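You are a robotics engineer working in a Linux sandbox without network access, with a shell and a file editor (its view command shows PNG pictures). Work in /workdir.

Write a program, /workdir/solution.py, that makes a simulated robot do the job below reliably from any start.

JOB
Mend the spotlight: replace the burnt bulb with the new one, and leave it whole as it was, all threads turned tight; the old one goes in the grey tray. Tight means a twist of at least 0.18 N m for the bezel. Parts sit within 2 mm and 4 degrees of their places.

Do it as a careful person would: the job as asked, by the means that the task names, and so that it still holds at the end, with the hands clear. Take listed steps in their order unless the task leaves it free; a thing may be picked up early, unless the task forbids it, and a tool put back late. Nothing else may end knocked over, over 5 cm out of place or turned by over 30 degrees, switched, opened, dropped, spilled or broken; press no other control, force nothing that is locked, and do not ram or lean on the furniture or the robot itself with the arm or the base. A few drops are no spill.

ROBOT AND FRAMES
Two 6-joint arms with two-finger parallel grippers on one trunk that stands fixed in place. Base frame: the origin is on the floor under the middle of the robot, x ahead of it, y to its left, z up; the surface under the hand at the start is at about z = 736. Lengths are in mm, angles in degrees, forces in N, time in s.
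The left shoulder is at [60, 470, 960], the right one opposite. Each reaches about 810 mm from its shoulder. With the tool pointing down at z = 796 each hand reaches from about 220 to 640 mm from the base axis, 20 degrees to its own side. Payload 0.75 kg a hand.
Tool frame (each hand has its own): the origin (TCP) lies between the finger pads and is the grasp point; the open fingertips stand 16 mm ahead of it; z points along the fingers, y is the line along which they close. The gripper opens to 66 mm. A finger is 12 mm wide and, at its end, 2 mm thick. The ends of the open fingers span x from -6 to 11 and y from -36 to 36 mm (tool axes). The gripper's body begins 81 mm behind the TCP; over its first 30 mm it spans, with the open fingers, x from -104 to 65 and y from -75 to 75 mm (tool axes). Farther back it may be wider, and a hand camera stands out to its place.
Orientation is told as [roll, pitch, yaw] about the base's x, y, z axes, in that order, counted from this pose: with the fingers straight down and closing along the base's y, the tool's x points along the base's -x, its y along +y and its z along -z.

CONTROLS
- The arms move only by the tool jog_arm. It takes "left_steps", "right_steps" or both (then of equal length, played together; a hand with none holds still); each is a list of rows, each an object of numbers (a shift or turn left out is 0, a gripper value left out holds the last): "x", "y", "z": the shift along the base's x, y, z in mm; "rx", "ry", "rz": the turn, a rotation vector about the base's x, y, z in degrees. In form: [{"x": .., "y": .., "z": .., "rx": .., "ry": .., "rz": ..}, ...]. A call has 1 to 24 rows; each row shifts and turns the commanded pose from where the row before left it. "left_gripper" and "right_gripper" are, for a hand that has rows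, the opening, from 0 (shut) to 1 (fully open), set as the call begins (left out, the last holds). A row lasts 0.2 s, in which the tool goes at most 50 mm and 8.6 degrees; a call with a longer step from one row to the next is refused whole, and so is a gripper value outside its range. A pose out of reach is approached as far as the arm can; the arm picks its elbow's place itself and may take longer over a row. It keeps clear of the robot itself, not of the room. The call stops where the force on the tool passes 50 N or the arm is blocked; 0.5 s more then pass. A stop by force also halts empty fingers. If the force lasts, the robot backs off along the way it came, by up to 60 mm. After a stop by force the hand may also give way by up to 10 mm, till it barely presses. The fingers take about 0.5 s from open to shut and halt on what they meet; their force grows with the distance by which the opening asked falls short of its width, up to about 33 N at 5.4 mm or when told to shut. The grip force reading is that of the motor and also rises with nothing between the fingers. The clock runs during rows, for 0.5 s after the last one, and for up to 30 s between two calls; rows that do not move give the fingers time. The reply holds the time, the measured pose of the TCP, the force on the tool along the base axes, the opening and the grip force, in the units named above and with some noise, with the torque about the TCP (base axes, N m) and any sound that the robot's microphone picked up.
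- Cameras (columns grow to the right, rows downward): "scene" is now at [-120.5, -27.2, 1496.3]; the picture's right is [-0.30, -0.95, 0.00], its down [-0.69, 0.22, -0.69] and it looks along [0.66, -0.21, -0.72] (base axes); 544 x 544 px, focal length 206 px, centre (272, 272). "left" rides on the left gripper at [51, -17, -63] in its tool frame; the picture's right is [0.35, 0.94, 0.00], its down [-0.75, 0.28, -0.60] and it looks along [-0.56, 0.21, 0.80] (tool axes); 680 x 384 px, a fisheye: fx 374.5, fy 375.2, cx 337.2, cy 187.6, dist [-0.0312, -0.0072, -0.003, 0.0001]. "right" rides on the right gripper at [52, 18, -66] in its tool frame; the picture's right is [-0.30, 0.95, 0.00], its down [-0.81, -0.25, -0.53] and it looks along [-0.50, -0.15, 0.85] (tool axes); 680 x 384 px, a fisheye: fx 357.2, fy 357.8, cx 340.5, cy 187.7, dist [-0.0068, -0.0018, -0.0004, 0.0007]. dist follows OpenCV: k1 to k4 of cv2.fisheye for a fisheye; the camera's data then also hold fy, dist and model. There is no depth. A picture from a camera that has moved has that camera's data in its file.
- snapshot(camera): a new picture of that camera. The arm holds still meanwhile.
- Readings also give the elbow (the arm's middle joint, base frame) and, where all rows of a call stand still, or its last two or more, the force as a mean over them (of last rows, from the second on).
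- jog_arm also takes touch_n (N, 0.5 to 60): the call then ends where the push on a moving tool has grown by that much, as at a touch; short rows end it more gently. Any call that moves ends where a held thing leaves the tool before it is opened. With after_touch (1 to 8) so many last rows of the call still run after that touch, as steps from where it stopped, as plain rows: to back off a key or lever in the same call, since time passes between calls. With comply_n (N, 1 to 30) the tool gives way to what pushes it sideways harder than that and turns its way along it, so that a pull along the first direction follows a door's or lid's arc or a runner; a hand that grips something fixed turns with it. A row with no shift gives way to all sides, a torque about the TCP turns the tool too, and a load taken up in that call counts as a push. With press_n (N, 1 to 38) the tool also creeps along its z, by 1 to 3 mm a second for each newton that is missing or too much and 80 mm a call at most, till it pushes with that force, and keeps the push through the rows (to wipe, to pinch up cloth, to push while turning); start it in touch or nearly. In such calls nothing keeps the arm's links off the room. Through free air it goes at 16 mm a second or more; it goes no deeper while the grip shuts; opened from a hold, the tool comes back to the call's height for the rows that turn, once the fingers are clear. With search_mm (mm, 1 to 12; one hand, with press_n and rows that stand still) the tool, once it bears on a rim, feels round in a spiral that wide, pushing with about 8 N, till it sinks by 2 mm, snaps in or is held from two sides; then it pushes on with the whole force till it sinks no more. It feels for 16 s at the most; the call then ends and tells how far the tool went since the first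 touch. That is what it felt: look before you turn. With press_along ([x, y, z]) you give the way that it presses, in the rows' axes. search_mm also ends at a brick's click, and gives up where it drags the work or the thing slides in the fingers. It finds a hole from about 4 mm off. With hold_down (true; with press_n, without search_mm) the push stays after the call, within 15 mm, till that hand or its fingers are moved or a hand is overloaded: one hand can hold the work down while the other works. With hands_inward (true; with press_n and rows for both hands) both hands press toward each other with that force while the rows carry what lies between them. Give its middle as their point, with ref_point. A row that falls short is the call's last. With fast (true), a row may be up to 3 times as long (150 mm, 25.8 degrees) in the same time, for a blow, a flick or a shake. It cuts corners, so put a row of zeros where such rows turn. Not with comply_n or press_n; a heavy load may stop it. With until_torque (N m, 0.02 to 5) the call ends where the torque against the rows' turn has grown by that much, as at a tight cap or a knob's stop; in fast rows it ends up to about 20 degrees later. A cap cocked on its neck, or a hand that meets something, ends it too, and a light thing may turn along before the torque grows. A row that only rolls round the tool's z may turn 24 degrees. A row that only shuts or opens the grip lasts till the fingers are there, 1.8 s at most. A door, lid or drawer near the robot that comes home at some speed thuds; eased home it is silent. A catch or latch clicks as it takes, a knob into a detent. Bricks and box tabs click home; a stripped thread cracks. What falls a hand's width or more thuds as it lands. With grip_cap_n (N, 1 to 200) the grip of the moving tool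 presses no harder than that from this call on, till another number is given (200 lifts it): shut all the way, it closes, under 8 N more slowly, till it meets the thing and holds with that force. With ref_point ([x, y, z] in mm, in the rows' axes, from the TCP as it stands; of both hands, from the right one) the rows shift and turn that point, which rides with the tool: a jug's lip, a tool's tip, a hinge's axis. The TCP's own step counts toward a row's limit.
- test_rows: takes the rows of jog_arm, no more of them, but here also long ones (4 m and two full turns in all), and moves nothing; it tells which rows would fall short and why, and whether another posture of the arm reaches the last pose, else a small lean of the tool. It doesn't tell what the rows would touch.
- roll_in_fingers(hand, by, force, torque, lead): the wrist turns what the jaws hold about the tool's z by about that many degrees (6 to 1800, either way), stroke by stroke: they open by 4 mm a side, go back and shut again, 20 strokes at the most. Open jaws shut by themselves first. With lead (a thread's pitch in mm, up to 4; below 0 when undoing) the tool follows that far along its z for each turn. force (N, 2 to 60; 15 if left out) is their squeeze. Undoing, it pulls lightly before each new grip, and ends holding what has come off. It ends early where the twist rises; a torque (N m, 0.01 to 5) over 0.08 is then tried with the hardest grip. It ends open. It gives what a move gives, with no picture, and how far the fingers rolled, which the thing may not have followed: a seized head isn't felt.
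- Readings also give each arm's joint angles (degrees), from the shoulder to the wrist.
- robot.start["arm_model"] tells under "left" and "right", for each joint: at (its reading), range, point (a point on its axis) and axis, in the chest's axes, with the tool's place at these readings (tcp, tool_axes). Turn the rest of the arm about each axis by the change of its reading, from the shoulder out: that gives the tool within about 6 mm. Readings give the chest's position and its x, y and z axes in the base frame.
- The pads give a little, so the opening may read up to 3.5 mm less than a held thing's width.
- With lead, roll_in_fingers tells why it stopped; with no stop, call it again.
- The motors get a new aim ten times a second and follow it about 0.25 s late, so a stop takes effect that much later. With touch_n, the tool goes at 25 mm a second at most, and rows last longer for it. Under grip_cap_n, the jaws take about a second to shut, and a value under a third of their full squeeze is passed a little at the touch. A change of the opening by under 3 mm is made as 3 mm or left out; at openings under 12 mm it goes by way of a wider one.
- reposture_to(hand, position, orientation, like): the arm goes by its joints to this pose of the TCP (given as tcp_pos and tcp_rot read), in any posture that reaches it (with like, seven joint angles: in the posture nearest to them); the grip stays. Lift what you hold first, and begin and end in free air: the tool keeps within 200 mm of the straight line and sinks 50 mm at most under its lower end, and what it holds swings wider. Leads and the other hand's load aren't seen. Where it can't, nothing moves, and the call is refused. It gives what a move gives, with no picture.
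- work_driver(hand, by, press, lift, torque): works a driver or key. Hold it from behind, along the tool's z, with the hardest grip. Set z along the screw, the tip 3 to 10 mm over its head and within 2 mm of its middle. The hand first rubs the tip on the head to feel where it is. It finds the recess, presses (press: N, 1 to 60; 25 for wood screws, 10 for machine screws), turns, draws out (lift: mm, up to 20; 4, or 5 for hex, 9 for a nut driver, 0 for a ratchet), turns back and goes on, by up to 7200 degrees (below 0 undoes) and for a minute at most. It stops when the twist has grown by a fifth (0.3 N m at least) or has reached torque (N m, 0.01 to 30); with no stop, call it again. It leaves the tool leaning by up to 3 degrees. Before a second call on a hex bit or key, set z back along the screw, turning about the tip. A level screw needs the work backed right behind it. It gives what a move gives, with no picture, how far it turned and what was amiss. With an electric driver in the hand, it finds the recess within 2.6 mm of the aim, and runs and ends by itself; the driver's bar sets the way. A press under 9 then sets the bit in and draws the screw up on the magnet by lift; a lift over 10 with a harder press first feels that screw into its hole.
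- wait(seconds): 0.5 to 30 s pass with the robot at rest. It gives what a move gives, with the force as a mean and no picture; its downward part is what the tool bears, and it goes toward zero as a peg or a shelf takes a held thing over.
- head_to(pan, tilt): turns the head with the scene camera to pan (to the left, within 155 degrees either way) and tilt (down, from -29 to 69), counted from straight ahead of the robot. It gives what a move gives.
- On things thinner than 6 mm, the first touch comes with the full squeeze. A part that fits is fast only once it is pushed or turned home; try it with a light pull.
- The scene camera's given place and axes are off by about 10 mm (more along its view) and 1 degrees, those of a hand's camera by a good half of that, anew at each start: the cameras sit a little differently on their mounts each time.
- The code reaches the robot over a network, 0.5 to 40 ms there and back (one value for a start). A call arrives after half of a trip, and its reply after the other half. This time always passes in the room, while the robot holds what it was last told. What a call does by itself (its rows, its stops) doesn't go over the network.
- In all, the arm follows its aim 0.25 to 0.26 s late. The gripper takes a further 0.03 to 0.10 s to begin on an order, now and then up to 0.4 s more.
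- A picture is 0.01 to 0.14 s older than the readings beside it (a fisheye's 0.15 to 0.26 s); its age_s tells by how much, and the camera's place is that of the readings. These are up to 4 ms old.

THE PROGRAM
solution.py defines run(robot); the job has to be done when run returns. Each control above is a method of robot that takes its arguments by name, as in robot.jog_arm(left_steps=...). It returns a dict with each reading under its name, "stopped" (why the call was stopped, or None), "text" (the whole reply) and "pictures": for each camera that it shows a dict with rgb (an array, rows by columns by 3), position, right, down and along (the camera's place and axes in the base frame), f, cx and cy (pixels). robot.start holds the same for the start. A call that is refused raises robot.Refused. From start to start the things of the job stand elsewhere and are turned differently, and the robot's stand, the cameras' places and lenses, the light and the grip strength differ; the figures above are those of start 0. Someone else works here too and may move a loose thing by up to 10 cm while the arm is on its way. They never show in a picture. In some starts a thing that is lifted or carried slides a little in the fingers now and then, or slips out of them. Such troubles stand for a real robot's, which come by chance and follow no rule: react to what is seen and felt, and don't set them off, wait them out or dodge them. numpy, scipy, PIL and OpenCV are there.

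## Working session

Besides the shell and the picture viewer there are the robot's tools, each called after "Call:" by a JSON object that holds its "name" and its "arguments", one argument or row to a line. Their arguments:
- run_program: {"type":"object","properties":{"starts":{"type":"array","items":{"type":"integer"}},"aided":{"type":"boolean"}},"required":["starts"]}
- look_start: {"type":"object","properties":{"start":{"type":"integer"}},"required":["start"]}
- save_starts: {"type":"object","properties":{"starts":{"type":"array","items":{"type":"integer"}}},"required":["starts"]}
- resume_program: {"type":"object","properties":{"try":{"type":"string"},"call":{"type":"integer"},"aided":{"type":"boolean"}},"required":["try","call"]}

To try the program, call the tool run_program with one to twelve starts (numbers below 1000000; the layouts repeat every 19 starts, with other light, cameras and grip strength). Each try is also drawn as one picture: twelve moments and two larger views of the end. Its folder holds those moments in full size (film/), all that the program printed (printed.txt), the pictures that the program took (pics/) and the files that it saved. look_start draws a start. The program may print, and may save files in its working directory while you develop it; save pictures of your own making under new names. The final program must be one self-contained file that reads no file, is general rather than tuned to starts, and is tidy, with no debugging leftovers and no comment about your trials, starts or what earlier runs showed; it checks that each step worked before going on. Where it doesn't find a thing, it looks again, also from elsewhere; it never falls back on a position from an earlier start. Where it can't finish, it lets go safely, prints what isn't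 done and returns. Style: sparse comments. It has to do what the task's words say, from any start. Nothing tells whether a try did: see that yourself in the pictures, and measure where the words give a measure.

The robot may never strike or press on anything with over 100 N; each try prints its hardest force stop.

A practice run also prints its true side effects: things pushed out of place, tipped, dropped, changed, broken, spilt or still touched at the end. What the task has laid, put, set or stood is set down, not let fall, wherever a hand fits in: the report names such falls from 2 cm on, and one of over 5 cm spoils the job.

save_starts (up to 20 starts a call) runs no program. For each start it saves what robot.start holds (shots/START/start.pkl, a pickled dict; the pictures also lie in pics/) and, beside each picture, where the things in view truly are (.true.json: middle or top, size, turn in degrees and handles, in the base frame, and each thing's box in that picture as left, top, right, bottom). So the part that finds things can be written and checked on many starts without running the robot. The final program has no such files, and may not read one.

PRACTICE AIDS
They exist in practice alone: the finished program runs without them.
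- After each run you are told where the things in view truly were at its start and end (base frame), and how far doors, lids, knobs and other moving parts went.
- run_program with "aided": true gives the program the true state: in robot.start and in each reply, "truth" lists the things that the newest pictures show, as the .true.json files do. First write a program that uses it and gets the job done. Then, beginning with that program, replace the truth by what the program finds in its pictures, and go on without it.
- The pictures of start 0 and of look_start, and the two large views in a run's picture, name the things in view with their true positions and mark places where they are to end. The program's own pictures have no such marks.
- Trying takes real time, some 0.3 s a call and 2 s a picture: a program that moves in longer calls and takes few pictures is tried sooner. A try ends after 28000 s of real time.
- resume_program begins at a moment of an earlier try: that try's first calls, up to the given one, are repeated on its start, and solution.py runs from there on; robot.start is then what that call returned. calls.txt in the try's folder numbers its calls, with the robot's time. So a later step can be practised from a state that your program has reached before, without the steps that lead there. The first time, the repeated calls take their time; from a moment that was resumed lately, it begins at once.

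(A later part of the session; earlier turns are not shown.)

```bash
cd /workdir/dev && cat src/50_job.py
```

```text
GAZE = np.array([-0.5, 0.0, 0.866])
# Views round the lamp: the aim's offset in x and y, the tool's yaw, lean and roll, and the distance.
SURVEY = [(-40, 130, 20, -5, 0, 260), (20, 20, -10, 30, 10, 330), (40, 0, -55, 25, -10, 330), (0, 0, -65, 5, 10, 230),
          (-60, -80, -60, 10, -8, 260), (20, -30, -30, 25, -12, 310), (20, 0, 15, 20, -10, 290), (0, 0, 10, 0, -15, 220),
          (-70, 0, -10, -15, -10, 230), (30, 40, -20, 10, 12, 250), (0, 0, -35, 15, 0, 240)]
PACE = np.array([1.8, 1.8, 2.5, 6, 6, 7])
SHOULDER = 37.9
# Ways to screw: the tool's lean and half of the stroke that goes with it.
STROKES = [(0, 85), (6, 65), (10, 55), (15, 50), (22, 45)]
TIGHT = 0.65


class Thing:
    """A thing of the job. A part is pinched at a level, so deep in the fingers, and enters its seat so far."""

    def __init__(self, name, solid, tint, sure, pinch=0.0, depth=0.0, seat=0.0, entry=0.0):
        self.name, self.solid, self.tint, self.sure = name, solid, tint, sure
        self.pinch, self.depth, self.seat, self.entry = pinch, depth, seat, entry * solid.scale[2]
        self.opening = min(OPEN, 2 * solid.radius + 14)

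    def standing(self, foot):
        return Solid(self.solid.shape, foot, self.solid.scale)

    def in_hand(self, lean):
        """The part in tool axes when the fingers lean so against its axis."""
        solid = self.standing(np.zeros(3)).turned(facing(0, lean).T)
        return solid.moved([3.3, 0, TIP - self.depth] - solid.at(self.pinch))


def hand_gap(arm, local, width):
    """How far the hand keeps from these points, given in tool axes."""
    x, y, back = local[:, 0], np.abs(local[:, 1]), TIP - local[:, 2]
    out = y - width / 2
    fingers = np.max([-back, back - 100, np.abs(x - 3.3) - 5 - 0.21 * back, -out, 0.92 * (out - 1.6 - 0.43 * back)], 0)
    body = np.max([TIP + 81 - back, x - 65, -104 - x, y - 75], 0)
    return np.min([fingers, body, norm(local - arm.mount[0]) - 22])


def joint_path(corners):
    return [q for a, b in zip(corners, corners[1:]) for q in np.linspace(a, b, 2 + int(np.max(np.abs(b - a) / PACE)))[1:]]


def viewpoint(arm, target, R, distance):
    return target - R @ (distance * GAZE + arm.mount[0] * [1, 0, 1])


class Job:
    def __init__(self, robot):
        self.robot = robot
        self.arms = [Arm(robot, "left"), Arm(robot, "right")]
        self.arm = self.part = self.held = self.bench = None
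        self.things, self.fixed = [], []

    # Getting to know the table

    def rough_lamp(self):
        for pan in (0, 20, -20):
            self.robot.head_to(pan=pan, tilt=50)
            self.robot.wait(seconds=0.5)
            place = spot_lamp(Picture(self.robot.snapshot(camera="scene")["pictures"]["scene"]))
            if place is not None:
                return place
        raise Trouble("the lamp was not found")

    def survey(self, arm, lamp):
        """Calibrates the arm on views round the lamp; gives the pictures, the points seen and the bezel."""
        pictures = []
        for farther in (0, 40):
            for dx, dy, yaw, lean, roll, distance in SURVEY:
                R = facing(arm.hand * yaw, lean, arm.hand * roll)
                p = viewpoint(arm, lamp + [dx, arm.hand * dy, 70], R, distance + farther)
                q = arm.solve(arm.within_reach(np.r_[p[:2], max(p[2], lamp[2] + 170)], R), R)
                if q is not None:
                    arm.follow(joint_path([arm.q, q]), rest=2)
                    pictures.append(arm.snap())
            arm.park()
            try:
                points = calibrate(arm, pictures)
            except Trouble as trouble:
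                print(trouble)
                continue
            guess = Solid(BEZEL, lamp + SHOULDER * UP, 1.0)
            shifts = lattice((90, 90, 0), 5)
            guess = guess.moved(shifts[votes(orange, pictures, guess.middle + shifts, 45).argmax()])
            bezel = fit([Solid(BEZEL, guess.foot, k) for k in (0.94, 1, 1.06)], best_views(pictures, guess), (16, 16, 20), size=0.03, step=4)
            bezel = refine(bezel, pictures, (3, 3, 3), size=0.03)
            dbg("bezel", arm.side, bezel.foot, bezel.scale, bezel.match)
            if bezel.match > 0.6:
                return pictures, points, bezel
        raise Trouble(f"the {arm.side} hand's camera did not make out the lamp")

    def explore(self):
        for arm in self.arms:
            arm.park()
            arm.grip(OPEN)
        lamp = self.rough_lamp()
        self.arms.sort(key=lambda arm: norm(arm.shoulder - lamp))
        pictures, points, bezel = self.survey(self.arms[0], lamp)
        more_pictures, more_points, again = self.survey(self.arms[1], bezel.at(-SHOULDER))
        self.arms[1].origin = bezel.middle - again.middle
        for picture in more_pictures:
            picture.locate()
        pictures, points = pictures + more_pictures, np.vstack([points, more_points + self.arms[1].origin])
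        self.arms.sort(key=lambda arm: arm.stretch(bezel.foot, FINGERS_DOWN))

        size = np.mean([bezel.scale, again.scale])
        boards = [Solid(BOARD, bezel.at(-SHOULDER), size, turn([0, 0, yaw])) for yaw in range(0, 180, 6)]
        board = fit(boards, best_views(pictures, boards[0], 8), (2, 2, 3), (0, 0, 4), others=[bezel], step=3)
        if board.match < 0.5:
            raise Trouble("the lamp's board was not made out")
        self.fixed = [board, Solid(BODY, board.foot, size, board.frame)]
        self.neck = Solid(NECK, np.r_[bezel.foot[:2], board.at(SHOULDER)[2]], size)
        self.bench = Bench(pictures, points, board.foot)

        self.bezel = Thing("bezel", Solid(BEZEL, bezel.foot, size), orange, 0.5, pinch=50, depth=10, seat=5.5, entry=56)
        self.reflector = Thing("reflector", Solid(REFLECTOR, self.neck.at(17.4), size), busy, 0.35, pinch=30, depth=8, seat=17.4, entry=7)
        self.old = Thing("burnt bulb", Solid(BULB, self.neck.at(1.5), size), dark, 0.35, pinch=17.5, depth=5, seat=1.5, entry=8)
        self.new = Thing("new bulb", self.old.solid, gold, 0.45, pinch=17.5, depth=5, seat=1.5, entry=8)
        self.tray = Thing("scrap tray", Solid(TRAY, board.foot, 1.0), self.bench.grey, 0.4)
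        self.things = [self.bezel, self.reflector, self.old]
        frame(self)
        for thing in (self.tray, self.new):
            self.seek(thing, list(pictures))
            self.things.append(thing)
        self.bench.note_clutter(self.solids())

    # Looking

    def on_lamp(self, solid):
        return norm((solid.middle - self.neck.foot)[:2]) < 12

    def solids(self, without=None):
        if self.part:
            self.part.solid = self.held.moved(*self.arm.pose())
        return self.fixed + [self.neck] + [thing.solid for thing in self.things if thing is not without]

    def look(self, point, aside=0.0, distance=200.0):
        arm, points = self.arm, self.obstacles()
        for farther, lean in itertools.product(range(0, 200, 20), (0, 10, -10, 20, -20, 30)):
            R = facing(arm.bearing(point) + aside, lean)
            wanted = viewpoint(arm, point, R, distance + farther)
            p = arm.within_reach(wanted, R)
            if norm(p - wanted) <= farther / 2 and arm.reaches(p, R) and self.gap(p, R, points) > 20:
                self.travel(p, R)
                break
        return arm.snap()

    def confirm(self, thing, pictures, tilt=0.0):
        """Whether the pictures show the thing about where it is thought to be; notes its place."""
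        found = fit([thing.solid], best_views(pictures, thing.solid), (6, 6, 2), (tilt, tilt, 3), others=self.solids(thing), tries=3)
        seen("confirm", thing, found)
        if found.match > thing.sure:
            thing.solid = found
        return found.match > thing.sure

    def search(self, thing, pictures):
        """Whether the pictures show the thing anywhere on the table; notes its place."""
        others, model, boxy = self.solids(thing), thing.standing(np.zeros(3)), thing is self.tray
        places = self.bench.cells[self.bench.top]
        places = places[np.all([solid.distance(places + 10 * UP) > 5 for solid in others], 0)]
        fits = []
        for index in peaks(votes(thing.tint, pictures, places + model.middle, 0.7 * model.bulk), places, 2 if boxy else 7, 1.5 * model.bulk):
            guesses = [model.moved(places[index], turn([0, 0, yaw])) for yaw in range(0, 180 if boxy else 1, 10)]
            fits.append(fit(guesses, best_views(pictures, guesses[0]), (16, 16, 2), (0, 0, 8), others=others, step=4, tries=3))
        found = max(fits, key=lambda solid: solid.match)
        if boxy:
            guesses = [Solid(TRAY, found.foot, 1 + change, found.frame) for change in lattice((0.11, 0.11, 0), 0.035)]
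            found = fit(guesses, best_views(pictures, found), (6, 6, 1), (0, 0, 3), 0.03, others)
        seen("search", thing, found)
        if found.match > thing.sure + 0.05:
            thing.solid = found
        return found.match > thing.sure + 0.05

    def seek(self, thing, pictures):
        """Searches the pictures for the thing, and takes more from all round till it shows."""
        rounds = [(arm, side) for arm in ([self.arm] if self.part else self.arms) for side in (0, 1, -1)]
        while not self.search(thing, pictures):
            if not rounds:
                raise Trouble(f"the {thing.name} was not found")
            arm, side = rounds.pop(0)
            self.use(arm)
            for dx, aside in ((-90, -40), (30, -20), (30, 30), (-90, 40)):
                pictures.append(self.look(self.fixed[0].foot + [dx, 140 * side, 0], aside, 260))

    def find(self, thing):
        pictures = []
        for aside, distance in ((0, 200), (45, 270), (-45, 270)):
            pictures.append(self.look(thing.solid.middle, aside, distance))
            if self.confirm(thing, pictures[-1:]):
                return pictures[-1]
        self.seek(thing, pictures)
        return pictures[-1]

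    def review(self):
        """Checks where all loose things are, as someone may have moved one."""
        pictures = []
        for thing in self.things:
            if not self.on_lamp(thing.solid) and not (pictures and self.confirm(thing, pictures)):
                pictures.append(self.find(thing))

    def sight_lamp(self):
        pictures = [self.look(self.neck.at(15), aside, 130) for aside in (-40, 40)]
        others = [solid for solid in self.solids() if solid is not self.neck]
        found = fit([self.neck], pictures, (3, 3, 1), others=others, step=1.5)
        dbg("neck", found.foot - self.neck.foot, found.match, "true", lamp_error(found))
        if found.match > 0.3:
            self.neck = found
        for thing in self.things:
            if self.on_lamp(thing.solid):
                self.confirm(thing, pictures)

    # Moving

    def obstacles(self):
        skins = [solid.skin() for solid in self.solids(self.part)]
        return np.vstack([self.bench.clutter, *skins])

    def gap(self, p, R, points):
        local = (points - p) @ R
        return min(hand_gap(self.arm, local, self.arm.width), self.held.distance(local).min() if self.part else np.inf)

    def travel(self, p, R):
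        """Goes up, over and down, high enough to clear everything."""
        arm, points = self.arm, self.obstacles()
        ends = [arm.pose(), (p, R)]
        room = [self.gap(*end, points) - 1 for end in ends]

        def clear(at, axes):
            return self.gap(at, axes, points) > min(18, *(gap + 0.3 * norm(at - end[0]) for gap, end in zip(room, ends)))

        for height in max(ends[0][0][2], p[2]) + np.arange(0, 200, 15):
            corners = [arm.q, *(arm.solve(arm.within_reach(np.r_[at[:2], height], axes), axes) for at, axes in ends), arm.solve(p, R)]
            if all(q is not None for q in corners) and all(clear(*arm.pose(q)) for q in joint_path(corners)):
                return arm.follow(joint_path(corners))
        raise Trouble(f"there is no clear way for the {arm.side} hand")

    def withdraw(self):
        self.travel(np.array([330, 330 * self.arm.hand, 1000]), facing(-20 * self.arm.hand))
        self.arm.park()

    def use(self, arm):
        if arm is not self.arm:
            self.withdraw()
            self.arm = arm

    # Carrying

    def stance(self, arm, part, held, solid):
        """The cost and tool axes of the best way to have the part, held so, at the place of the solid."""
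        at_lamp = self.on_lamp(solid)
        points = np.vstack([self.bench.clutter] + [s.skin() for s in self.solids(part) if s in self.fixed or not (at_lamp and self.on_lamp(s))])
        points, rise, options = points[norm(points - solid.foot) < 320], (at_lamp * part.entry + 25) * UP, []
        for aside in range(-105, 106, 15):
            R = turn([0, 0, arm.bearing(solid.foot) + aside]) @ swing(FINGERS_DOWN @ held.axis, UP) @ FINGERS_DOWN
            p = solid.middle - R @ held.middle
            if all(370 < arm.stretch(at, R) < 590 for at in (p, p + rise)):
                gap = hand_gap(arm, (points - p) @ R, part.opening)
                if gap > 2:
                    options.append((abs(aside) / 15 + max(0, 12 - gap) ** 2 / 3 + max(0, arm.stretch(p, R) - 545) / 8, p, R))
        for cost, p, R in sorted(options, key=lambda option: option[0]):
            if arm.reaches(p, R) and arm.reaches(p + rise, R):
                return cost, R
        return np.inf, None

    def plan(self, part, goals):
        """The best arm, hold, tool axes and goal for moving the part to one of the goals."""
        best = np.inf, None
        for arm, lean in itertools.product(self.arms, (8, 0, 15, -8, 22, -15, 29, 36)):
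            held = part.in_hand(lean)
            cost = abs(lean - 6) / 4 + 2 * (arm is not self.arm)
            if cost < best[0]:
                taking, R = self.stance(arm, part, held, part.solid)
                for rank, goal in enumerate(goals):
                    if cost + taking + rank < best[0]:
                        total = cost + taking + rank + self.stance(arm, part, held, goal)[0]
                        if total < best[0]:
                            best = total, (arm, held, R, goal)
        dbg("plan", part.name, best[0], best[1] and (best[1][0].side, round(180 - best[1][1].tilt), round(bearing_of(-best[1][2][:, 0])), best[1][3].foot))
        return best[1]

    def free_spots(self, part):
        cells = self.bench.cells.reshape(-1, 3)
        room = np.min([self.bench.margin.ravel()] + [solid.distance(cells + 10 * UP) for solid in self.solids(part)], 0) - part.solid.radius
        awkward = np.maximum(np.abs(norm((cells - self.arms[0].shoulder)[:, :2]) - 490) - 60, 0)
        scores = np.minimum(room, 45) - 0.08 * norm(cells - self.neck.foot) - 0.15 * awkward
        return [part.standing(cells[index]) for index in peaks(np.where(room > 12, scores, -np.inf), cells, 5, 45)]

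    def tray_spots(self, part):
        return [part.standing(np.r_[self.tray.solid.foot[:2], self.bench.height + 4])]

    def seat_of(self, part):
        return [part.standing(self.neck.at(part.seat))]

    def pick(self, part, held, R):
        arm = self.arm
        grasp = lambda: part.solid.middle - R @ held.middle
        rise = (part.solid.height - part.pinch * part.solid.scale[2] + part.depth + 8) * UP
        self.travel(grasp() + rise + 12 * UP, R)
        if not self.confirm(part, [arm.snap()]):
            raise Trouble(f"the {part.name} is not where it was")
        arm.grip(part.opening)
        arm.settle(grasp() + rise, R, 1.4)
        arm.move(grasp(), R)
        arm.settle(grasp(), R, 0.9)
        arm.relax()
        arm.grip(0)
        st(arm, "shut", grasp(), R)
        if abs(arm.width + 1.2 - 2 * part.solid.radius) > 3.5:
            self.release(part)
            raise Trouble(f"the fingers missed the {part.name}")
        held = part.solid.seen_from(*arm.pose())
        part.solid = held.moved([0, -held.at(part.pinch)[1], 0]).moved(*arm.pose())
        self.confirm(part, [arm.snap()])
        self.part, self.held = part, part.solid.seen_from(*arm.pose())
        arm.move(arm.pose()[0] + (self.on_lamp(part.solid) * part.entry + 18) * UP, R, 4)

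    def check_hold(self):
        """Looks at the part in the fingers; gives whether it has slid."""
        picture, others = self.arm.snap(), self.solids(self.part)
        was = self.held.moved(picture.tcp, picture.tool)
        same = refine(was, [picture], (0.05, 0.05, 0.02), others=others)
        pinch = was.at(self.part.pinch)
        guesses = [was.moved(pinch - R @ pinch, R) for R in turn(np.outer(range(-24, 25, 8), picture.tool[:, 1]))]
        found = fit(guesses, [picture], (6, 6, 9), (4, 4, 4), others=others, step=3)
        seen("hold same", self.part, same)
        seen("hold free", self.part, found)
        slid = found.match > max(same.match + 0.1, self.part.sure)
        self.held = (found if slid else same).seen_from(picture.tcp, picture.tool)
        return slid

    def place(self, goal):
        arm, part = self.arm, self.part
        entry = self.on_lamp(goal) * part.entry
        for _ in range(4):
            R = self.stance(arm, part, self.held, goal)[1]
            if R is None:
                raise Trouble(f"the {part.name} cannot be put down as it is held")
            self.travel(goal.foot - R @ self.held.foot + (entry + 20) * UP, R)
            if not self.check_hold():
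                break
        p = goal.foot - R @ self.held.foot
        arm.move(p + (entry + 8) * UP, R, 4)
        if entry:
            for above in (5, 3):
                arm.nudge(p + (entry + above) * UP, R)
            arm.settle(p + (entry + 2) * UP, R)
            st(arm, "entry", p + entry * UP, R)
        if entry > 20:
            arm.move(p + 7 * UP, R, 3, free=False)
            arm.nudge(p + 5 * UP, R, free=False)
            st(arm, "deep", p, R)
        arm.move(p - 3 * UP, R, 2, free=False)
        st(arm, "seat", p, R)
        for radius in (1.2, 2.2, 3.2) if entry else ():
            if arm.pose()[0][2] < p[2] + 1.5:
                break
            for around in range(0, 360, 60):
                arm.move(np.r_[p[:2], arm.pose()[0][2] - 5] + radius * heading(around), R, free=False)
                st(arm, "wiggle", p, R)
                if arm.pose()[0][2] < p[2] + 1.5:
                    break
        self.release(part)

    def release(self, part):
        arm = self.arm
        self.solids()
        self.part = None
        arm.relax()
        arm.grip(part.opening)
        p, R = arm.pose()
        arm.move(p + (part.solid.height - part.pinch * part.solid.scale[2] + part.depth + 18) * UP, R)
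        arm.grip(OPEN)

    def bring(self, part, goals):
        for _ in range(3):
            self.review()
            plan = self.plan(part, goals(part))
            if plan is None:
                raise Trouble(f"the {part.name} is out of reach")
            arm, held, R, goal = plan
            self.use(arm)
            if self.on_lamp(goal):
                self.sight_lamp()
                goal = goals(part)[0]
            try:
                self.pick(part, held, R)
            except Trouble as trouble:
                if self.part:
                    raise
                print(trouble)
                continue
            self.place(goal)
            part.solid = goal
            if self.confirm(part, [arm.snap(), self.look(goal.middle, 50, 140), self.look(goal.middle, -50, 140)], 3):
                part.solid = part.standing(part.solid.foot)
                return
        raise Trouble(f"the {part.name} did not get to its place")

    # Screwing

    def take_bezel(self, sense):
        """Grips the bezel for a stroke; gives the joint angles along that stroke, two degrees apart."""
        arm, bezel, out = self.arm, self.bezel, self.arm.bearing(self.neck.foot)
        lean, half = next((way for way in STROKES if arm.stretch(self.neck.at(62), facing(out + way[1], way[0])) < 574), STROKES[-1])
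        R = facing(out - sense * half, lean)
        grasp = lambda: bezel.solid.at(51) - 7 * R[:, 2]
        if norm(arm.pose()[0] - grasp()) > 15:
            self.travel(grasp() + 35 * UP, R)
            self.confirm(bezel, [arm.snap()])
            arm.settle(grasp() + 29 * UP, R, 1.4)
            arm.move(grasp(), R)
        else:
            arm.follow(self.arc(bezel.solid.at(51), grasp(), R, UP, sense * np.linspace(2 * half, 0, 23)[1:]))
        if not self.confirm(bezel, [arm.snap()]):
            raise Trouble("the bezel is not on the lamp")
        arm.settle(grasp(), R, 1.2)
        arm.relax()
        arm.grip(0)
        p, R = arm.pose()
        st(arm, "gripped", grasp(), facing(out - sense * half, lean))
        return self.arc(p + 7 * R[:, 2], p - (3 if sense < 0 else lean / 8) * UP, R, UP if lean else -R[:, 2], sense * np.arange(2, 2 * half + 1, 2))

    def arc(self, centre, p, R, axis, angles):
        path = [self.arm.q]
        for Q in turn(np.outer(angles, axis)):
            path.append(self.arm.solve(centre + Q @ (p - centre), Q @ R, path[-1]))
            if path[-1] is None:
                raise Trouble("the bezel is out of reach")
        return path[1:]

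    def unscrew(self):
        arm, turned, heights = self.arm, [0], []
        while turned[-1] < 2600:
            stroke = self.take_bezel(1)
            heights.append(self.bezel.solid.foot[2] - self.neck.foot[2])
            arm.follow(stroke[1::2], free=False)
            st(self.arm, "undone")
            arm.relax()
            arm.grip(OPEN)
            if turned[-1] >= 300 and heights[-1] > 3.5 and heights[-1] - np.interp(turned[-1] - 300, turned, heights) < 0.6:
                break
            turned.append(turned[-1] + 2 * len(stroke))
        else:
            raise Trouble("the bezel does not come loose")
        self.release(self.bezel)
        self.confirm(self.bezel, [self.arm.snap()])
        shift = self.bezel.solid.foot - self.neck.at(self.bezel.seat)
        dbg("heights", np.array(heights), shift)
        self.neck = self.neck.moved(shift)
        for thing in (self.reflector, self.old):
            thing.solid = thing.solid.moved(shift)

    def tighten(self, stroke):
        """Plays a clockwise stroke; gives whether the bezel came tight."""
        arm = self.arm
        twist = lambda: -arm.torque @ arm.told[1][:, 2]
        while True:
            stroke = [q for q in stroke if arm.hand * (arm.q[5] - q[5]) > 1]
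            if len(stroke) < 4:
                return False
            try:
                arm.follow(stroke[:22], free=False, until_torque=0.45)
                dbg("run", arm.q[5], twist())
                if twist() < 0.3:
                    stroke = stroke[22:]
                    continue
            except Stopped as e:
                dbg("stop", arm.q[5], twist(), e)
                arm.relax()
            for _ in range(12):
                arm.play([arm.aim - [0, 0, 0, 0, 0, 1.2 * arm.hand]])
                dbg("step", arm.q[5], twist())
                if twist() > TIGHT:
                    return True
            stroke = stroke[5:]

    def screw(self):
        self.use(self.arms[0])
        arm, turned = self.arm, 0
        while turned < 2200:
            stroke = self.take_bezel(-1)
            turned += 2 * len(stroke)
            tight = self.tighten(stroke)
            arm.relax()
            arm.grip(OPEN)
            if tight:
                self.release(self.bezel)
                self.confirm(self.bezel, [arm.snap(), self.look(self.bezel.solid.middle, 30, 160)], 3)
                dbg("END bezel level", self.bezel.solid.foot - self.neck.foot, self.bezel.solid.tilt)
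                return
        raise Trouble("the bezel does not come tight")


def run(robot):
    job = Job(robot)
    job.explore()
    job.unscrew()
    job.bring(job.bezel, job.free_spots)
    job.bring(job.reflector, job.free_spots)
    job.bring(job.old, job.tray_spots)
    job.bring(job.new, job.seat_of)
    job.bring(job.reflector, job.seat_of)
    job.bring(job.bezel, job.seat_of)
    job.screw()
    job.review()
    job.withdraw()
```

```bash
cd /workdir/dev && cat src/20_cam.py src/30_solid.py src/35_shapes.py
```

```text
def sample(image, pixels):
    flat = pixels.reshape(-1, 2).astype(np.float32)
    count = len(flat)
    flat = np.resize(flat, (count // 1000 + 1, 1000, 2))
    values = cv2.remap(image, flat, None, cv2.INTER_LINEAR, borderMode=cv2.BORDER_REPLICATE)
    return values.reshape((-1,) + image.shape[2:])[:count].reshape(pixels.shape[:-1] + image.shape[2:])


def finger_edges(width):
    """The three edges that outline each fingertip in the hand camera, in tool axes."""
    far, near = np.array([-1.7, width / 2, TIP]), np.array([8.3, width / 2, TIP])
    outer = near + [0, 1.6, 0]
    edges = np.array([(far + [-6.6, 0, -30], far), (far, near), (outer, outer + [6.1, 12.8, -30])])
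    return np.array([edges, edges[:, ::-1] * [1, -1, 1]])


class Picture:
    """A picture with the means to go between its pixels and the room."""

    def __init__(self, data, arm=None):
        self.rgb, self.arm = np.ascontiguousarray(data["rgb"], np.uint8), arm
        self.size = np.array(self.rgb.shape[1::-1])
        self.focal = np.array([data["f"], data.get("fy", data["f"])], float)
        self.centre = np.array([data["cx"], data["cy"]], float)
        self.bend = np.r_[np.array(data["dist"])[::-1], 1] if data.get("model") == "fisheye" else None
        self.told = np.array(data["position"], float), turn(turn_of(np.array([data[k] for k in ("right", "down", "along")]).T))
        if arm:
            tool = self.told[1] @ arm.given_mount[1].T
            self.q, self.width = arm.angles_at(arm.q, self.told[0] - tool @ arm.given_mount[0], tool), arm.width
        self.soft = cv2.GaussianBlur(self.rgb.astype(np.float32), (0, 0), 0.8)
        self.locate()

    def locate(self):
        self.place, self.axes = self.told
        if self.arm:
            self.tcp, self.tool = self.arm.pose(self.q)
            self.place, self.axes = self.tcp + self.tool @ self.arm.mount[0], self.tool @ self.arm.mount[1]

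    def lens(self, local):
        if self.bend is None:
            return self.centre + self.focal * local[..., :2] / np.maximum(local[..., 2:], 1e-3)
        side = norm(local[..., :2]) + 1e-9
        theta = np.minimum(np.arctan2(side, local[..., 2]), 1.45)
        return self.centre + self.focal * local[..., :2] * (theta * np.polyval(self.bend, theta ** 2) / side)[..., None]

    def sight(self, pixels):
        flat = (pixels - self.centre) / self.focal
        side = norm(flat)[..., None] + 1e-9
        theta = np.arctan(side)
        if self.bend is not None:
            for _ in range(12):
                theta = side / np.polyval(self.bend, theta ** 2)
        return np.concatenate([flat / side * np.sin(theta), np.cos(theta)], -1)

    def project(self, points):
        return self.lens((points - self.place) @ self.axes)

    def rays(self, pixels):
        return self.sight(pixels) @ self.axes.T

    def shows(self, points, margin=5.0):
        """Which points lie inside the picture and are not behind a finger."""
        pixels = self.project(points)
        seen = ((pixels > margin) & (pixels < self.size - 1 - margin)).all(-1)
        if self.arm:
            seen &= norm((pixels - self.centre) / self.focal) < 1.0
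            eye, local = self.arm.mount[0], (points - self.tcp) @ self.tool
            rays = unit(local - eye)
            for edges in finger_edges(self.width):
                normals = unit(np.cross(edges[:, 0] - eye, edges[:, 1] - eye))
                covered = (rays @ normals.T > -margin / self.focal[0]).all(-1)
                seen &= ~covered | (np.abs(local[..., 1]) < self.width / 2 - 0.5) & (local[..., 2] < TIP)
        return seen


def fit_fingers(pictures, mount, spread):
    """Corrects the camera's mount by the outline of the fingers; gives the correction and its weight."""
    picture = pictures[0]
    bright = np.array([p.soft.max(2) for p in pictures])
    mean = bright.mean(0)
    high = np.percentile(bright, 75, axis=0)
    dark = (high < np.percentile(high, 12) + 45).astype(np.float32)
    edges = finger_edges(picture.width).reshape(-1, 2, 3)
    along = np.linspace(0.15, 0.85, 10)[:, None, None]
    points = (edges[:, 0] + along * (edges[:, 1] - edges[:, 0])).reshape(-1, 3)
    tangents = np.tile(unit(edges[:, 1] - edges[:, 0]), (10, 1))

    def outline(change, points=points):
        return picture.lens((points - mount[0] - change[:3]) @ turn(change[3:]) @ mount[1])

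    def outward(change):
        return unit(outline(change, points + 0.1 * tangents) - outline(change))[:, ::-1] * [1, -1]

    shifts = np.array(list(itertools.product(np.arange(-18, 18.1, 1.5), repeat=3)))
    pixels, normals = picture.lens((points - mount[0] - shifts[:, None]) @ mount[1]), outward(np.zeros(6))
    blurred = cv2.GaussianBlur(dark, (0, 0), 3)
    contrast = (sample(blurred, pixels - 5 * normals) - sample(blurred, pixels + 5 * normals)).mean(1)
    change = np.r_[shifts[contrast.argmax()], 0, 0, 0]
    for reach in (9, 6, 4, 3):
        pixels, normals, steps = outline(change), outward(change), np.arange(-reach, reach + 0.01, 0.1)
        line = pixels[:, None] + steps[:, None] * normals[:, None]
        off = steps[(sample(mean, line + normals[:, None]) - sample(mean, line - normals[:, None])).argmax(1)]
        weight = 0.3 / (1 + (3 * off / reach) ** 2) ** 2
        J = np.array([np.sum((outline(change + d) - pixels) * normals, 1) / 0.01 for d in 0.01 * np.eye(6)]).T
        information = J.T * weight @ J
        change += np.linalg.solve(information + np.diag(spread ** -2), J.T * weight @ off - change / spread ** 2)
    if np.median(np.abs(off)) > 1.2:
        raise Trouble("the fingers were not made out in the hand camera")
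    dbg("fingers", change, contrast.max(), np.median(np.abs(off)))
    return change, information, dark


def match_features(pictures, hidden):
    """Features followed through the pictures: the picture, track and ray of each sighting."""
    sift, found = cv2.SIFT_create(1500, contrastThreshold=0.02, enable_precise_upscale=True), []
    for picture in pictures:
        keys, looks = sift.detectAndCompute(cv2.cvtColor(picture.rgb, cv2.COLOR_RGB2GRAY), (~hidden).astype(np.uint8))
        small = [i for i, key in enumerate(keys) if key.size < 12]
        if len(small) < 30:
            found.append((np.zeros((0, 3)), np.zeros((0, 128))))
        else:
            found.append((picture.sight(np.array([keys[i].pt for i in small])), unit(np.sqrt(looks[small]))))
    first, links = np.cumsum([0] + [len(rays) for rays, _ in found]), []
    for i, j in itertools.combinations(np.nonzero(np.diff(first))[0], 2):
        apart = 1 - found[i][1] @ found[j][1].T
        nearest, two = apart.argmin(1), np.partition(apart, 1, 1)
        a = np.nonzero((two[:, 0] < 0.6 * two[:, 1]) & (apart.argmin(0)[nearest] == np.arange(len(nearest))))[0]
        if len(a) < 18:
            continue
        u, v = found[i][0][a], found[j][0][nearest[a]]
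        agree = cv2.findEssentialMat(u[:, :2] / u[:, 2:], v[:, :2] / v[:, 2:], np.eye(3), cv2.RANSAC, 0.999, 0.004)[1]
        if agree is not None and agree.sum() >= 14:
            a = a[agree.ravel() > 0]
            links.append(np.c_[a + first[i], nearest[a] + first[j]])
    if len(links) < len(pictures):
        raise Trouble("the pictures have too little in common to calibrate the arm")
    links = np.vstack(links)
    graph = sparse.coo_matrix((np.ones(len(links)), links.T), (first[-1], first[-1]))
    track = sparse.csgraph.connected_components(graph, directed=False)[1]
    keep = np.bincount(track)[track] >= 3
    view = np.repeat(np.arange(len(found)), np.diff(first))
    return view[keep], np.unique(track[keep], return_inverse=True)[1], np.vstack([rays for rays, _ in found])[keep]


def calibrate(arm, pictures):
    """Finds the joints' zero errors and the camera's mount by bundle adjustment; gives the points seen."""
    mount = arm.given_mount
    spread = np.array([0.05, 1.0, 1.0, 4.0, 4.0, 4.0, 6.0, 6.0, 6.0, 0.5, 0.5, 0.5])
    by_fingers, information, dark = fit_fingers(pictures, mount, spread[6:])
    view, track, sights = match_features(pictures, ndimage.binary_dilation(dark, iterations=8))
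    gather = sparse.coo_matrix((np.ones(len(track)), (track, np.arange(len(track))))).tocsr()
    total = lambda each: (gather @ each.reshape(len(track), -1)).reshape((-1,) + each.shape[1:])
    x, points = np.r_[np.zeros(6), by_fingers], None
    for tolerance in np.maximum(30 * 0.8 ** np.arange(32), 0.6):
        arm.offset, arm.mount = x[:6].copy(), (mount[0] + x[6:9], turn(x[9:]) @ mount[1])
        shifts, turns = np.zeros((2, len(pictures), 12, 3))
        for i, picture in enumerate(pictures):
            picture.locate()
            J = arm.chain(picture.q + arm.offset)[2]
            turns[i, :6], turns[i, 9:] = np.radians(J[3:].T), np.radians(picture.tool.T)
            shifts[i, :6], shifts[i, 6:9] = J[:3].T + np.cross(turns[i, :6], picture.place - picture.tcp), picture.tool.T
        eyes = np.array([p.place for p in pictures])[view]
        rays = np.einsum("nij,nj->ni", np.array([p.axes for p in pictures])[view], sights)
        if points is None:
            across = np.eye(3) - 0.995 * rays[:, :, None] * rays[:, None]
            points = np.linalg.solve(total(across), total(across @ (eyes + 300 * rays)[..., None]))[..., 0]
        toward, far = unit(points[track] - eyes), norm(points[track] - eyes)
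        error = 360 * (toward - rays)
        weight = (0.3 / (tolerance ** 2 + norm(error) ** 2) * (norm(error) < 8 * tolerance))[:, None, None]
        by_point = 360 * (np.eye(3) - toward[:, :, None] * toward[:, None]) / far[:, None, None]
        by_x = -shifts[view] @ by_point - 360 * np.cross(turns[view], rays[:, None])
        inverse = np.linalg.inv(total(weight * by_point @ by_point) + 1e-4 / tolerance ** 2 * np.eye(3))
        mixed, pull = total(weight * by_x @ by_point), total(weight * by_point @ error[..., None])
        H = np.einsum("nik,njk->ij", weight * by_x, by_x) - np.einsum("nik,njk->ij", mixed @ inverse, mixed) + np.diag(spread ** -2)
        g = np.einsum("nik,nk->i", weight * by_x, error) - (mixed @ inverse @ pull).sum(0)[:, 0] + x / spread ** 2
        H[6:, 6:] += information
        g[6:] += information @ (x[6:] - by_fingers)
        step = -np.linalg.solve(H, g)
        x += step
        points -= np.clip((inverse @ (pull + (step @ mixed)[..., None]))[..., 0], -60, 60)
    good = total(1.0 * (norm(error) < 1.2))
    dbg("calib", x, "sd", np.sqrt(np.diag(np.linalg.inv(H)))[1:9], len(track), good.sum(), np.median(norm(error)))
    if good.sum() < 400 or np.median(norm(error)) > 1.5:
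        raise Trouble("the arm's calibration did not settle")
    return points[(good >= 3) & (np.trace(inverse, axis1=1, axis2=2) < 40)]



class Shape:
    """A turned part: its section, the rims that show as edges and the walls that show in outline.

    Flats draw it out into a box with round corners.
    """

    CELL = 0.25

    def __init__(self, section, rims, walls=(), flats=(0, 0)):
        self.section, self.flats = np.array(section, float), np.r_[flats, 0.0]
        self.rims, self.walls = np.array(rims, float), np.array(walls, float).reshape(-1, 2, 2)
        self.radius, self.height = self.section.max(0)
        mirrored = np.vstack([self.section, self.section[::-1] * [-1, 1]]) + [self.radius + 1, 1]
        filled = np.zeros((mirrored.max(0)[::-1] / self.CELL).astype(int) + 5, np.uint8)
        for half in np.split(mirrored, 2):
            cv2.fillPoly(filled, [np.round(half / self.CELL).astype(np.int32)], 1)
        self.filled = cv2.erode(filled, np.ones((5, 5), np.uint8)) > 0
        self.rim_edges = np.hstack([self.ring(*rim) for rim in self.rims])
        sides = zip(self.section, np.roll(self.section, 1, 0))
        self.skin = np.vstack([self.ring(*at)[0] for a, b in sides for at in np.linspace(a, b, int(norm(a - b) / 8) + 1, endpoint=False)])

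    def ring(self, radius, z):
        out = heading(np.arange(0.5, 361))
        line = max(radius, 0.1) * out + np.sign(out) * self.flats + z * UP
        run = np.r_[0, np.cumsum(norm(np.diff(line, axis=0)))]
        at = np.linspace(0, run[-1], int(12 + run[-1] / 4), endpoint=False)
        index = np.searchsorted(run, at, "right") - 1
        tangents = unit(line[index + 1] - line[index])
        return line[index] + (at - run[index])[:, None] * tangents, tangents

    def holds(self, points):
        out = norm(np.maximum(np.abs(points[..., :2]) - self.flats[:2], 0))
        row = np.clip((points[..., 2] + 1) / self.CELL + 0.5, 0, len(self.filled) - 1)
        column = np.minimum((out + self.radius + 1) / self.CELL + 0.5, self.filled.shape[1] - 1)
        return self.filled[row.astype(int), column.astype(int)]

    def edges(self, eye):
        edges = [self.rim_edges]
        for (r0, z0), (r1, z1) in self.walls:
            grazing = (r0 + (eye[2] - z0) * (r1 - r0) / (z1 - z0)) / (norm(eye[:2]) + 1e-9)
            count = int(abs(z1 - z0) / 3) + 1
            for side in (-1, 1) if abs(grazing) < 0.9 else ():
                out = heading(bearing_of(eye) + side * np.degrees(np.arccos(grazing)))
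                along = (r1 - r0) * out + (z1 - z0) * UP
                points = r0 * out + z0 * UP + (np.arange(count)[:, None] + 0.5) / count * along
                edges.append((points, np.tile(unit(along), (count, 1))))
        return np.hstack(edges)


class Solid:
    """A shape at a place: the middle of its foot, its size and its axes."""

    def __init__(self, shape, foot, scale, frame=LEVEL):
        self.shape, self.foot, self.scale, self.frame = shape, np.array(foot, float), scale * np.ones(3), frame
        self.radius, self.height, self.axis = shape.radius * self.scale[0], shape.height * self.scale[2], frame[:, 2]
        self.middle, self.tilt = self.at(shape.height / 2), angle(self.axis, UP)
        self.bulk = np.hypot(self.radius + norm(self.scale * shape.flats), self.height / 2)
        self.match = 0.0

    def at(self, level):
        return self.foot + level * self.scale[2] * self.axis

    def moved(self, shift, R=LEVEL):
        return Solid(self.shape, shift + R @ self.foot, self.scale, R @ self.frame)

    def turned(self, R):
        return self.moved(self.middle - R @ self.middle, R)

    def seen_from(self, p, R):
        return self.moved(-R.T @ p, R.T)

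    def local(self, points):
        return (points - self.foot) @ self.frame / self.scale

    def skin(self):
        return self.foot + self.scale * self.shape.skin @ self.frame.T

    def distance(self, points):
        """From the upright hull of the shape; below zero inside it."""
        local = self.local(points)
        beyond = np.abs(local[..., :2]) - self.shape.flats[:2]
        out = norm(np.maximum(beyond, 0)) + np.minimum(beyond.max(-1), 0) - self.shape.radius
        return self.scale[0] * np.maximum(out, np.abs(local[..., 2] - self.shape.height / 2) - self.shape.height / 2)

    def edges(self, picture, others=(), anywhere=False):
        """Points on the edges that the camera can see, with their directions."""
        points, tangents = self.shape.edges(self.local(picture.place))
        points, tangents = self.foot + self.scale * points @ self.frame.T, tangents @ self.frame.T
        steps, toward = np.r_[0.8:8:0.8, 8:70:1.6, 70:160:5], unit(picture.place - self.middle)
        way = points[:, None] + steps[:, None] * unit(picture.place - points)[:, None]
        seen = np.ones(len(points), bool) if anywhere else picture.shows(points)
        for solid in (self, *others):
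            if norm(np.cross(solid.middle - self.middle, toward)) < solid.bulk + self.bulk:
                seen[seen] = ~solid.shape.holds(solid.local(way[seen])).any(1)
        return points[seen], tangents[seen]


def across(picture, points, tangents):
    pixels = picture.project(points)
    return pixels, unit(picture.project(points + 0.1 * tangents) - pixels)[..., ::-1] * [1, -1]


@functools.lru_cache(32)
def grain(picture, blur):
    """The direction of the picture's edges as a doubled angle, spread over some pixels."""
    gx, gy = (cv2.Sobel(picture.soft, -1, dx, 1 - dx) / 8 for dx in (1, 0))
    xx, yy, xy = (gx * gx).sum(2), (gy * gy).sum(2), (gx * gy).sum(2)
    doubled = np.dstack([xx - yy, 2 * xy]) / (xx + yy + 40)[..., None]
    return cv2.GaussianBlur(doubled, (0, 0), blur) * np.float32(np.hypot(1, blur / 1.6))


def outline_scores(solid, pictures, shifts, slack, others):
    """How well the solid's edges lie on the pictures' edges at each shift."""
    total, count, whole = np.zeros(len(shifts)), np.zeros(len(shifts)), 1.0
    for picture in pictures:
        points, tangents = solid.edges(picture, others, anywhere=True)
        n = across(picture, points, tangents)[1]
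        moved = points + shifts[:, None]
        seen = picture.shows(moved)
        blur = max(0.7, round(2 * slack * picture.focal[0] / norm(solid.middle - picture.place)) / 2)
        fits = sample(grain(picture, blur), picture.project(moved)) * np.c_[n[:, 0] ** 2 - n[:, 1] ** 2, 2 * n[:, 0] * n[:, 1]]
        total += (np.minimum(fits.sum(-1), 1) * seen).sum(1)
        count += seen.sum(1)
        whole = max(whole, len(points))
    return total / (count + 0.3 * whole)


def peaks(scores, places, count, apart):
    """The indices of the best scores whose places lie apart."""
    scores, best = scores.astype(float), []
    while len(best) < count and np.isfinite(scores.max()):
        best.append(scores.argmax())
        scores[norm(places - places[best[-1]]) < apart] = -np.inf
    return best


def lattice(reach, step):
    return step * np.array(list(itertools.product(*[np.arange(-int(r / step), int(r / step) + 1) for r in reach])), float)


def nearest_edges(picture, pixels, normals, reach):
    """For each pixel the offset of the likeliest edge along its normal, and how clear it is."""
    steps = np.arange(-np.ceil(reach) - 1.5, np.ceil(reach) + 1.51, 0.5)
    line, side = pixels[:, None] + steps[:, None] * normals[:, None], (normals[:, ::-1] * [1.5, -1.5])[:, None]
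    left, right = sample(picture.soft, line + side), sample(picture.soft, line - side)
    colours = (left + right + sample(picture.soft, line)) / 3
    strength, steps = norm(colours[:, 2:] - colours[:, :-2]), steps[2:-2]
    before, here, after = strength[:, :-2], strength[:, 1:-1], strength[:, 2:]
    peak = (here >= before) & (here > after) & (here > 0.6 * norm(left - right)[:, 2:-2])
    clear = peak * here ** 2 / (here ** 2 + 12)
    best = (clear * here ** 0.3 * np.exp(-(steps / reach) ** 2)).argmax(1)
    b, h, a, clear = (v[np.arange(len(best)), best] for v in (before, here, after, clear))
    return steps[best] + np.clip(0.25 * (a - b) / np.maximum(2 * h - a - b, 1e-6), -0.25, 0.25), clear


def refine(solid, pictures, shift, swing=(0, 0, 0), size=0.0, others=(), slack=2.5):
    """Pulls the solid onto the pictures' edges; shift, swing and size tell how freely."""
    spread = np.r_[shift, swing, [size] * 3] + 1e-5
    done = np.zeros(9)
    for reach in np.r_[slack, np.geomspace(slack, 0.6, 6), 0.6]:
        H, g, hits, count = np.diag(spread ** -2), -done / spread ** 2, 0.0, 0
        for picture in pictures:
            points, tangents = solid.edges(picture, others)
            if len(points) < 5:
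                continue
            pixels, normals = across(picture, points, tangents)
            span = max(2.0, reach * picture.focal[0] / norm(solid.middle - picture.place))
            off, clear = nearest_edges(picture, pixels, normals, span)
            slope = np.array([np.sum((picture.project(points + d) - pixels) * normals, 1) for d in 0.1 * np.eye(3)]).T * 10
            J = np.c_[slope, np.radians(np.cross(points - solid.middle, slope)), solid.scale * solid.local(points) * (slope @ solid.frame)]
            weight = clear / (1 + (off / (0.6 * span)) ** 2) ** 2 / span ** 2
            H, g = H + J.T * weight @ J, g + J.T * weight @ off
            hits, count = hits + np.sum(clear * np.exp(-(off / (0.8 * span)) ** 2)), count + len(points)
        step = np.linalg.solve(H, g)
        done += step
        solid = Solid(solid.shape, solid.foot + step[:3], solid.scale * (1 + step[6:]), solid.frame).turned(turn(step[3:6]))
    solid.match = hits / (count + 8)
    return solid


def fit(guesses, pictures, reach, swing=(0, 0, 0), size=0.0, others=(), step=2.0, tries=4):
    """Finds a solid within reach of one of the guesses."""
    shifts, starts = lattice(reach, step), []
    for guess in guesses:
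        scores = outline_scores(guess, pictures, shifts, step / 2, others)
        starts += [(scores[i], guess.moved(shifts[i])) for i in peaks(scores, shifts, tries, 1.5 * step)]
    starts.sort(key=lambda start: -start[0])
    fits = [refine(start, pictures, reach, swing, size, others, max(2.5, step)) for _, start in starts[:tries]]
    return max(fits, key=lambda found: found.match)


BEZEL = Shape([(23.5, 0), (27.6, 0), (27.5, 60), (25.6, 63), (19.4, 63), (19.4, 58.6), (23.5, 58.6)],
              [(27.6, 0), (27.5, 60), (25.6, 63), (19.4, 63), (19.4, 58.6)], [(27.6, 0), (27.5, 60)])
BULB = Shape([(0, 0), (10.5, 0), (11.9, 1.3), (11.9, 20.2), (9.9, 22.2), (0, 22.2)],
             [(11.9, 1.3), (11.9, 20.2), (9.9, 22.2)], [(11.9, 1.3), (11.9, 20.2)])
REFLECTOR = Shape([(13, 0), (16, 0), (16, 7), (21.6, 21), (21.6, 32), (19.0, 32), (19.0, 24), (5, 8), (13, 6)],
                  [(16, 0), (21.6, 32), (19.0, 32), (21.6, 39.4)], [(16, 0), (16, 7), (16, 7), (21.6, 21), (21.6, 21), (21.6, 39.4)])
NECK = Shape([(0, 0), (23, 0), (23, 8), (21.7, 9.4), (13.9, 9.4), (12.6, 7.8), (12.6, 1.5), (0, 1.5)],
             [(23, 0), (21.7, 9.4), (13.9, 9.4), (12.6, 7.8), (12.6, 1.5)])
BODY = Shape([(0, 0), (6, 0), (6, 35), (3, 37.9), (0, 37.9)], [(6, 35)], flats=(34, 19))
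BOARD = Shape([(0, 0), (1, 0), (1, 21), (0, 21)], [(1, 0), (1, 21)], flats=(61.2, 42.3))
TRAY = Shape([(0, 0), (7, 0), (10, 4), (10, 25), (7.3, 25), (7.3, 4), (0, 4)], [(8.5, 1.5), (10, 24.5), (7.3, 25), (7.3, 4)], flats=(40, 33))
```

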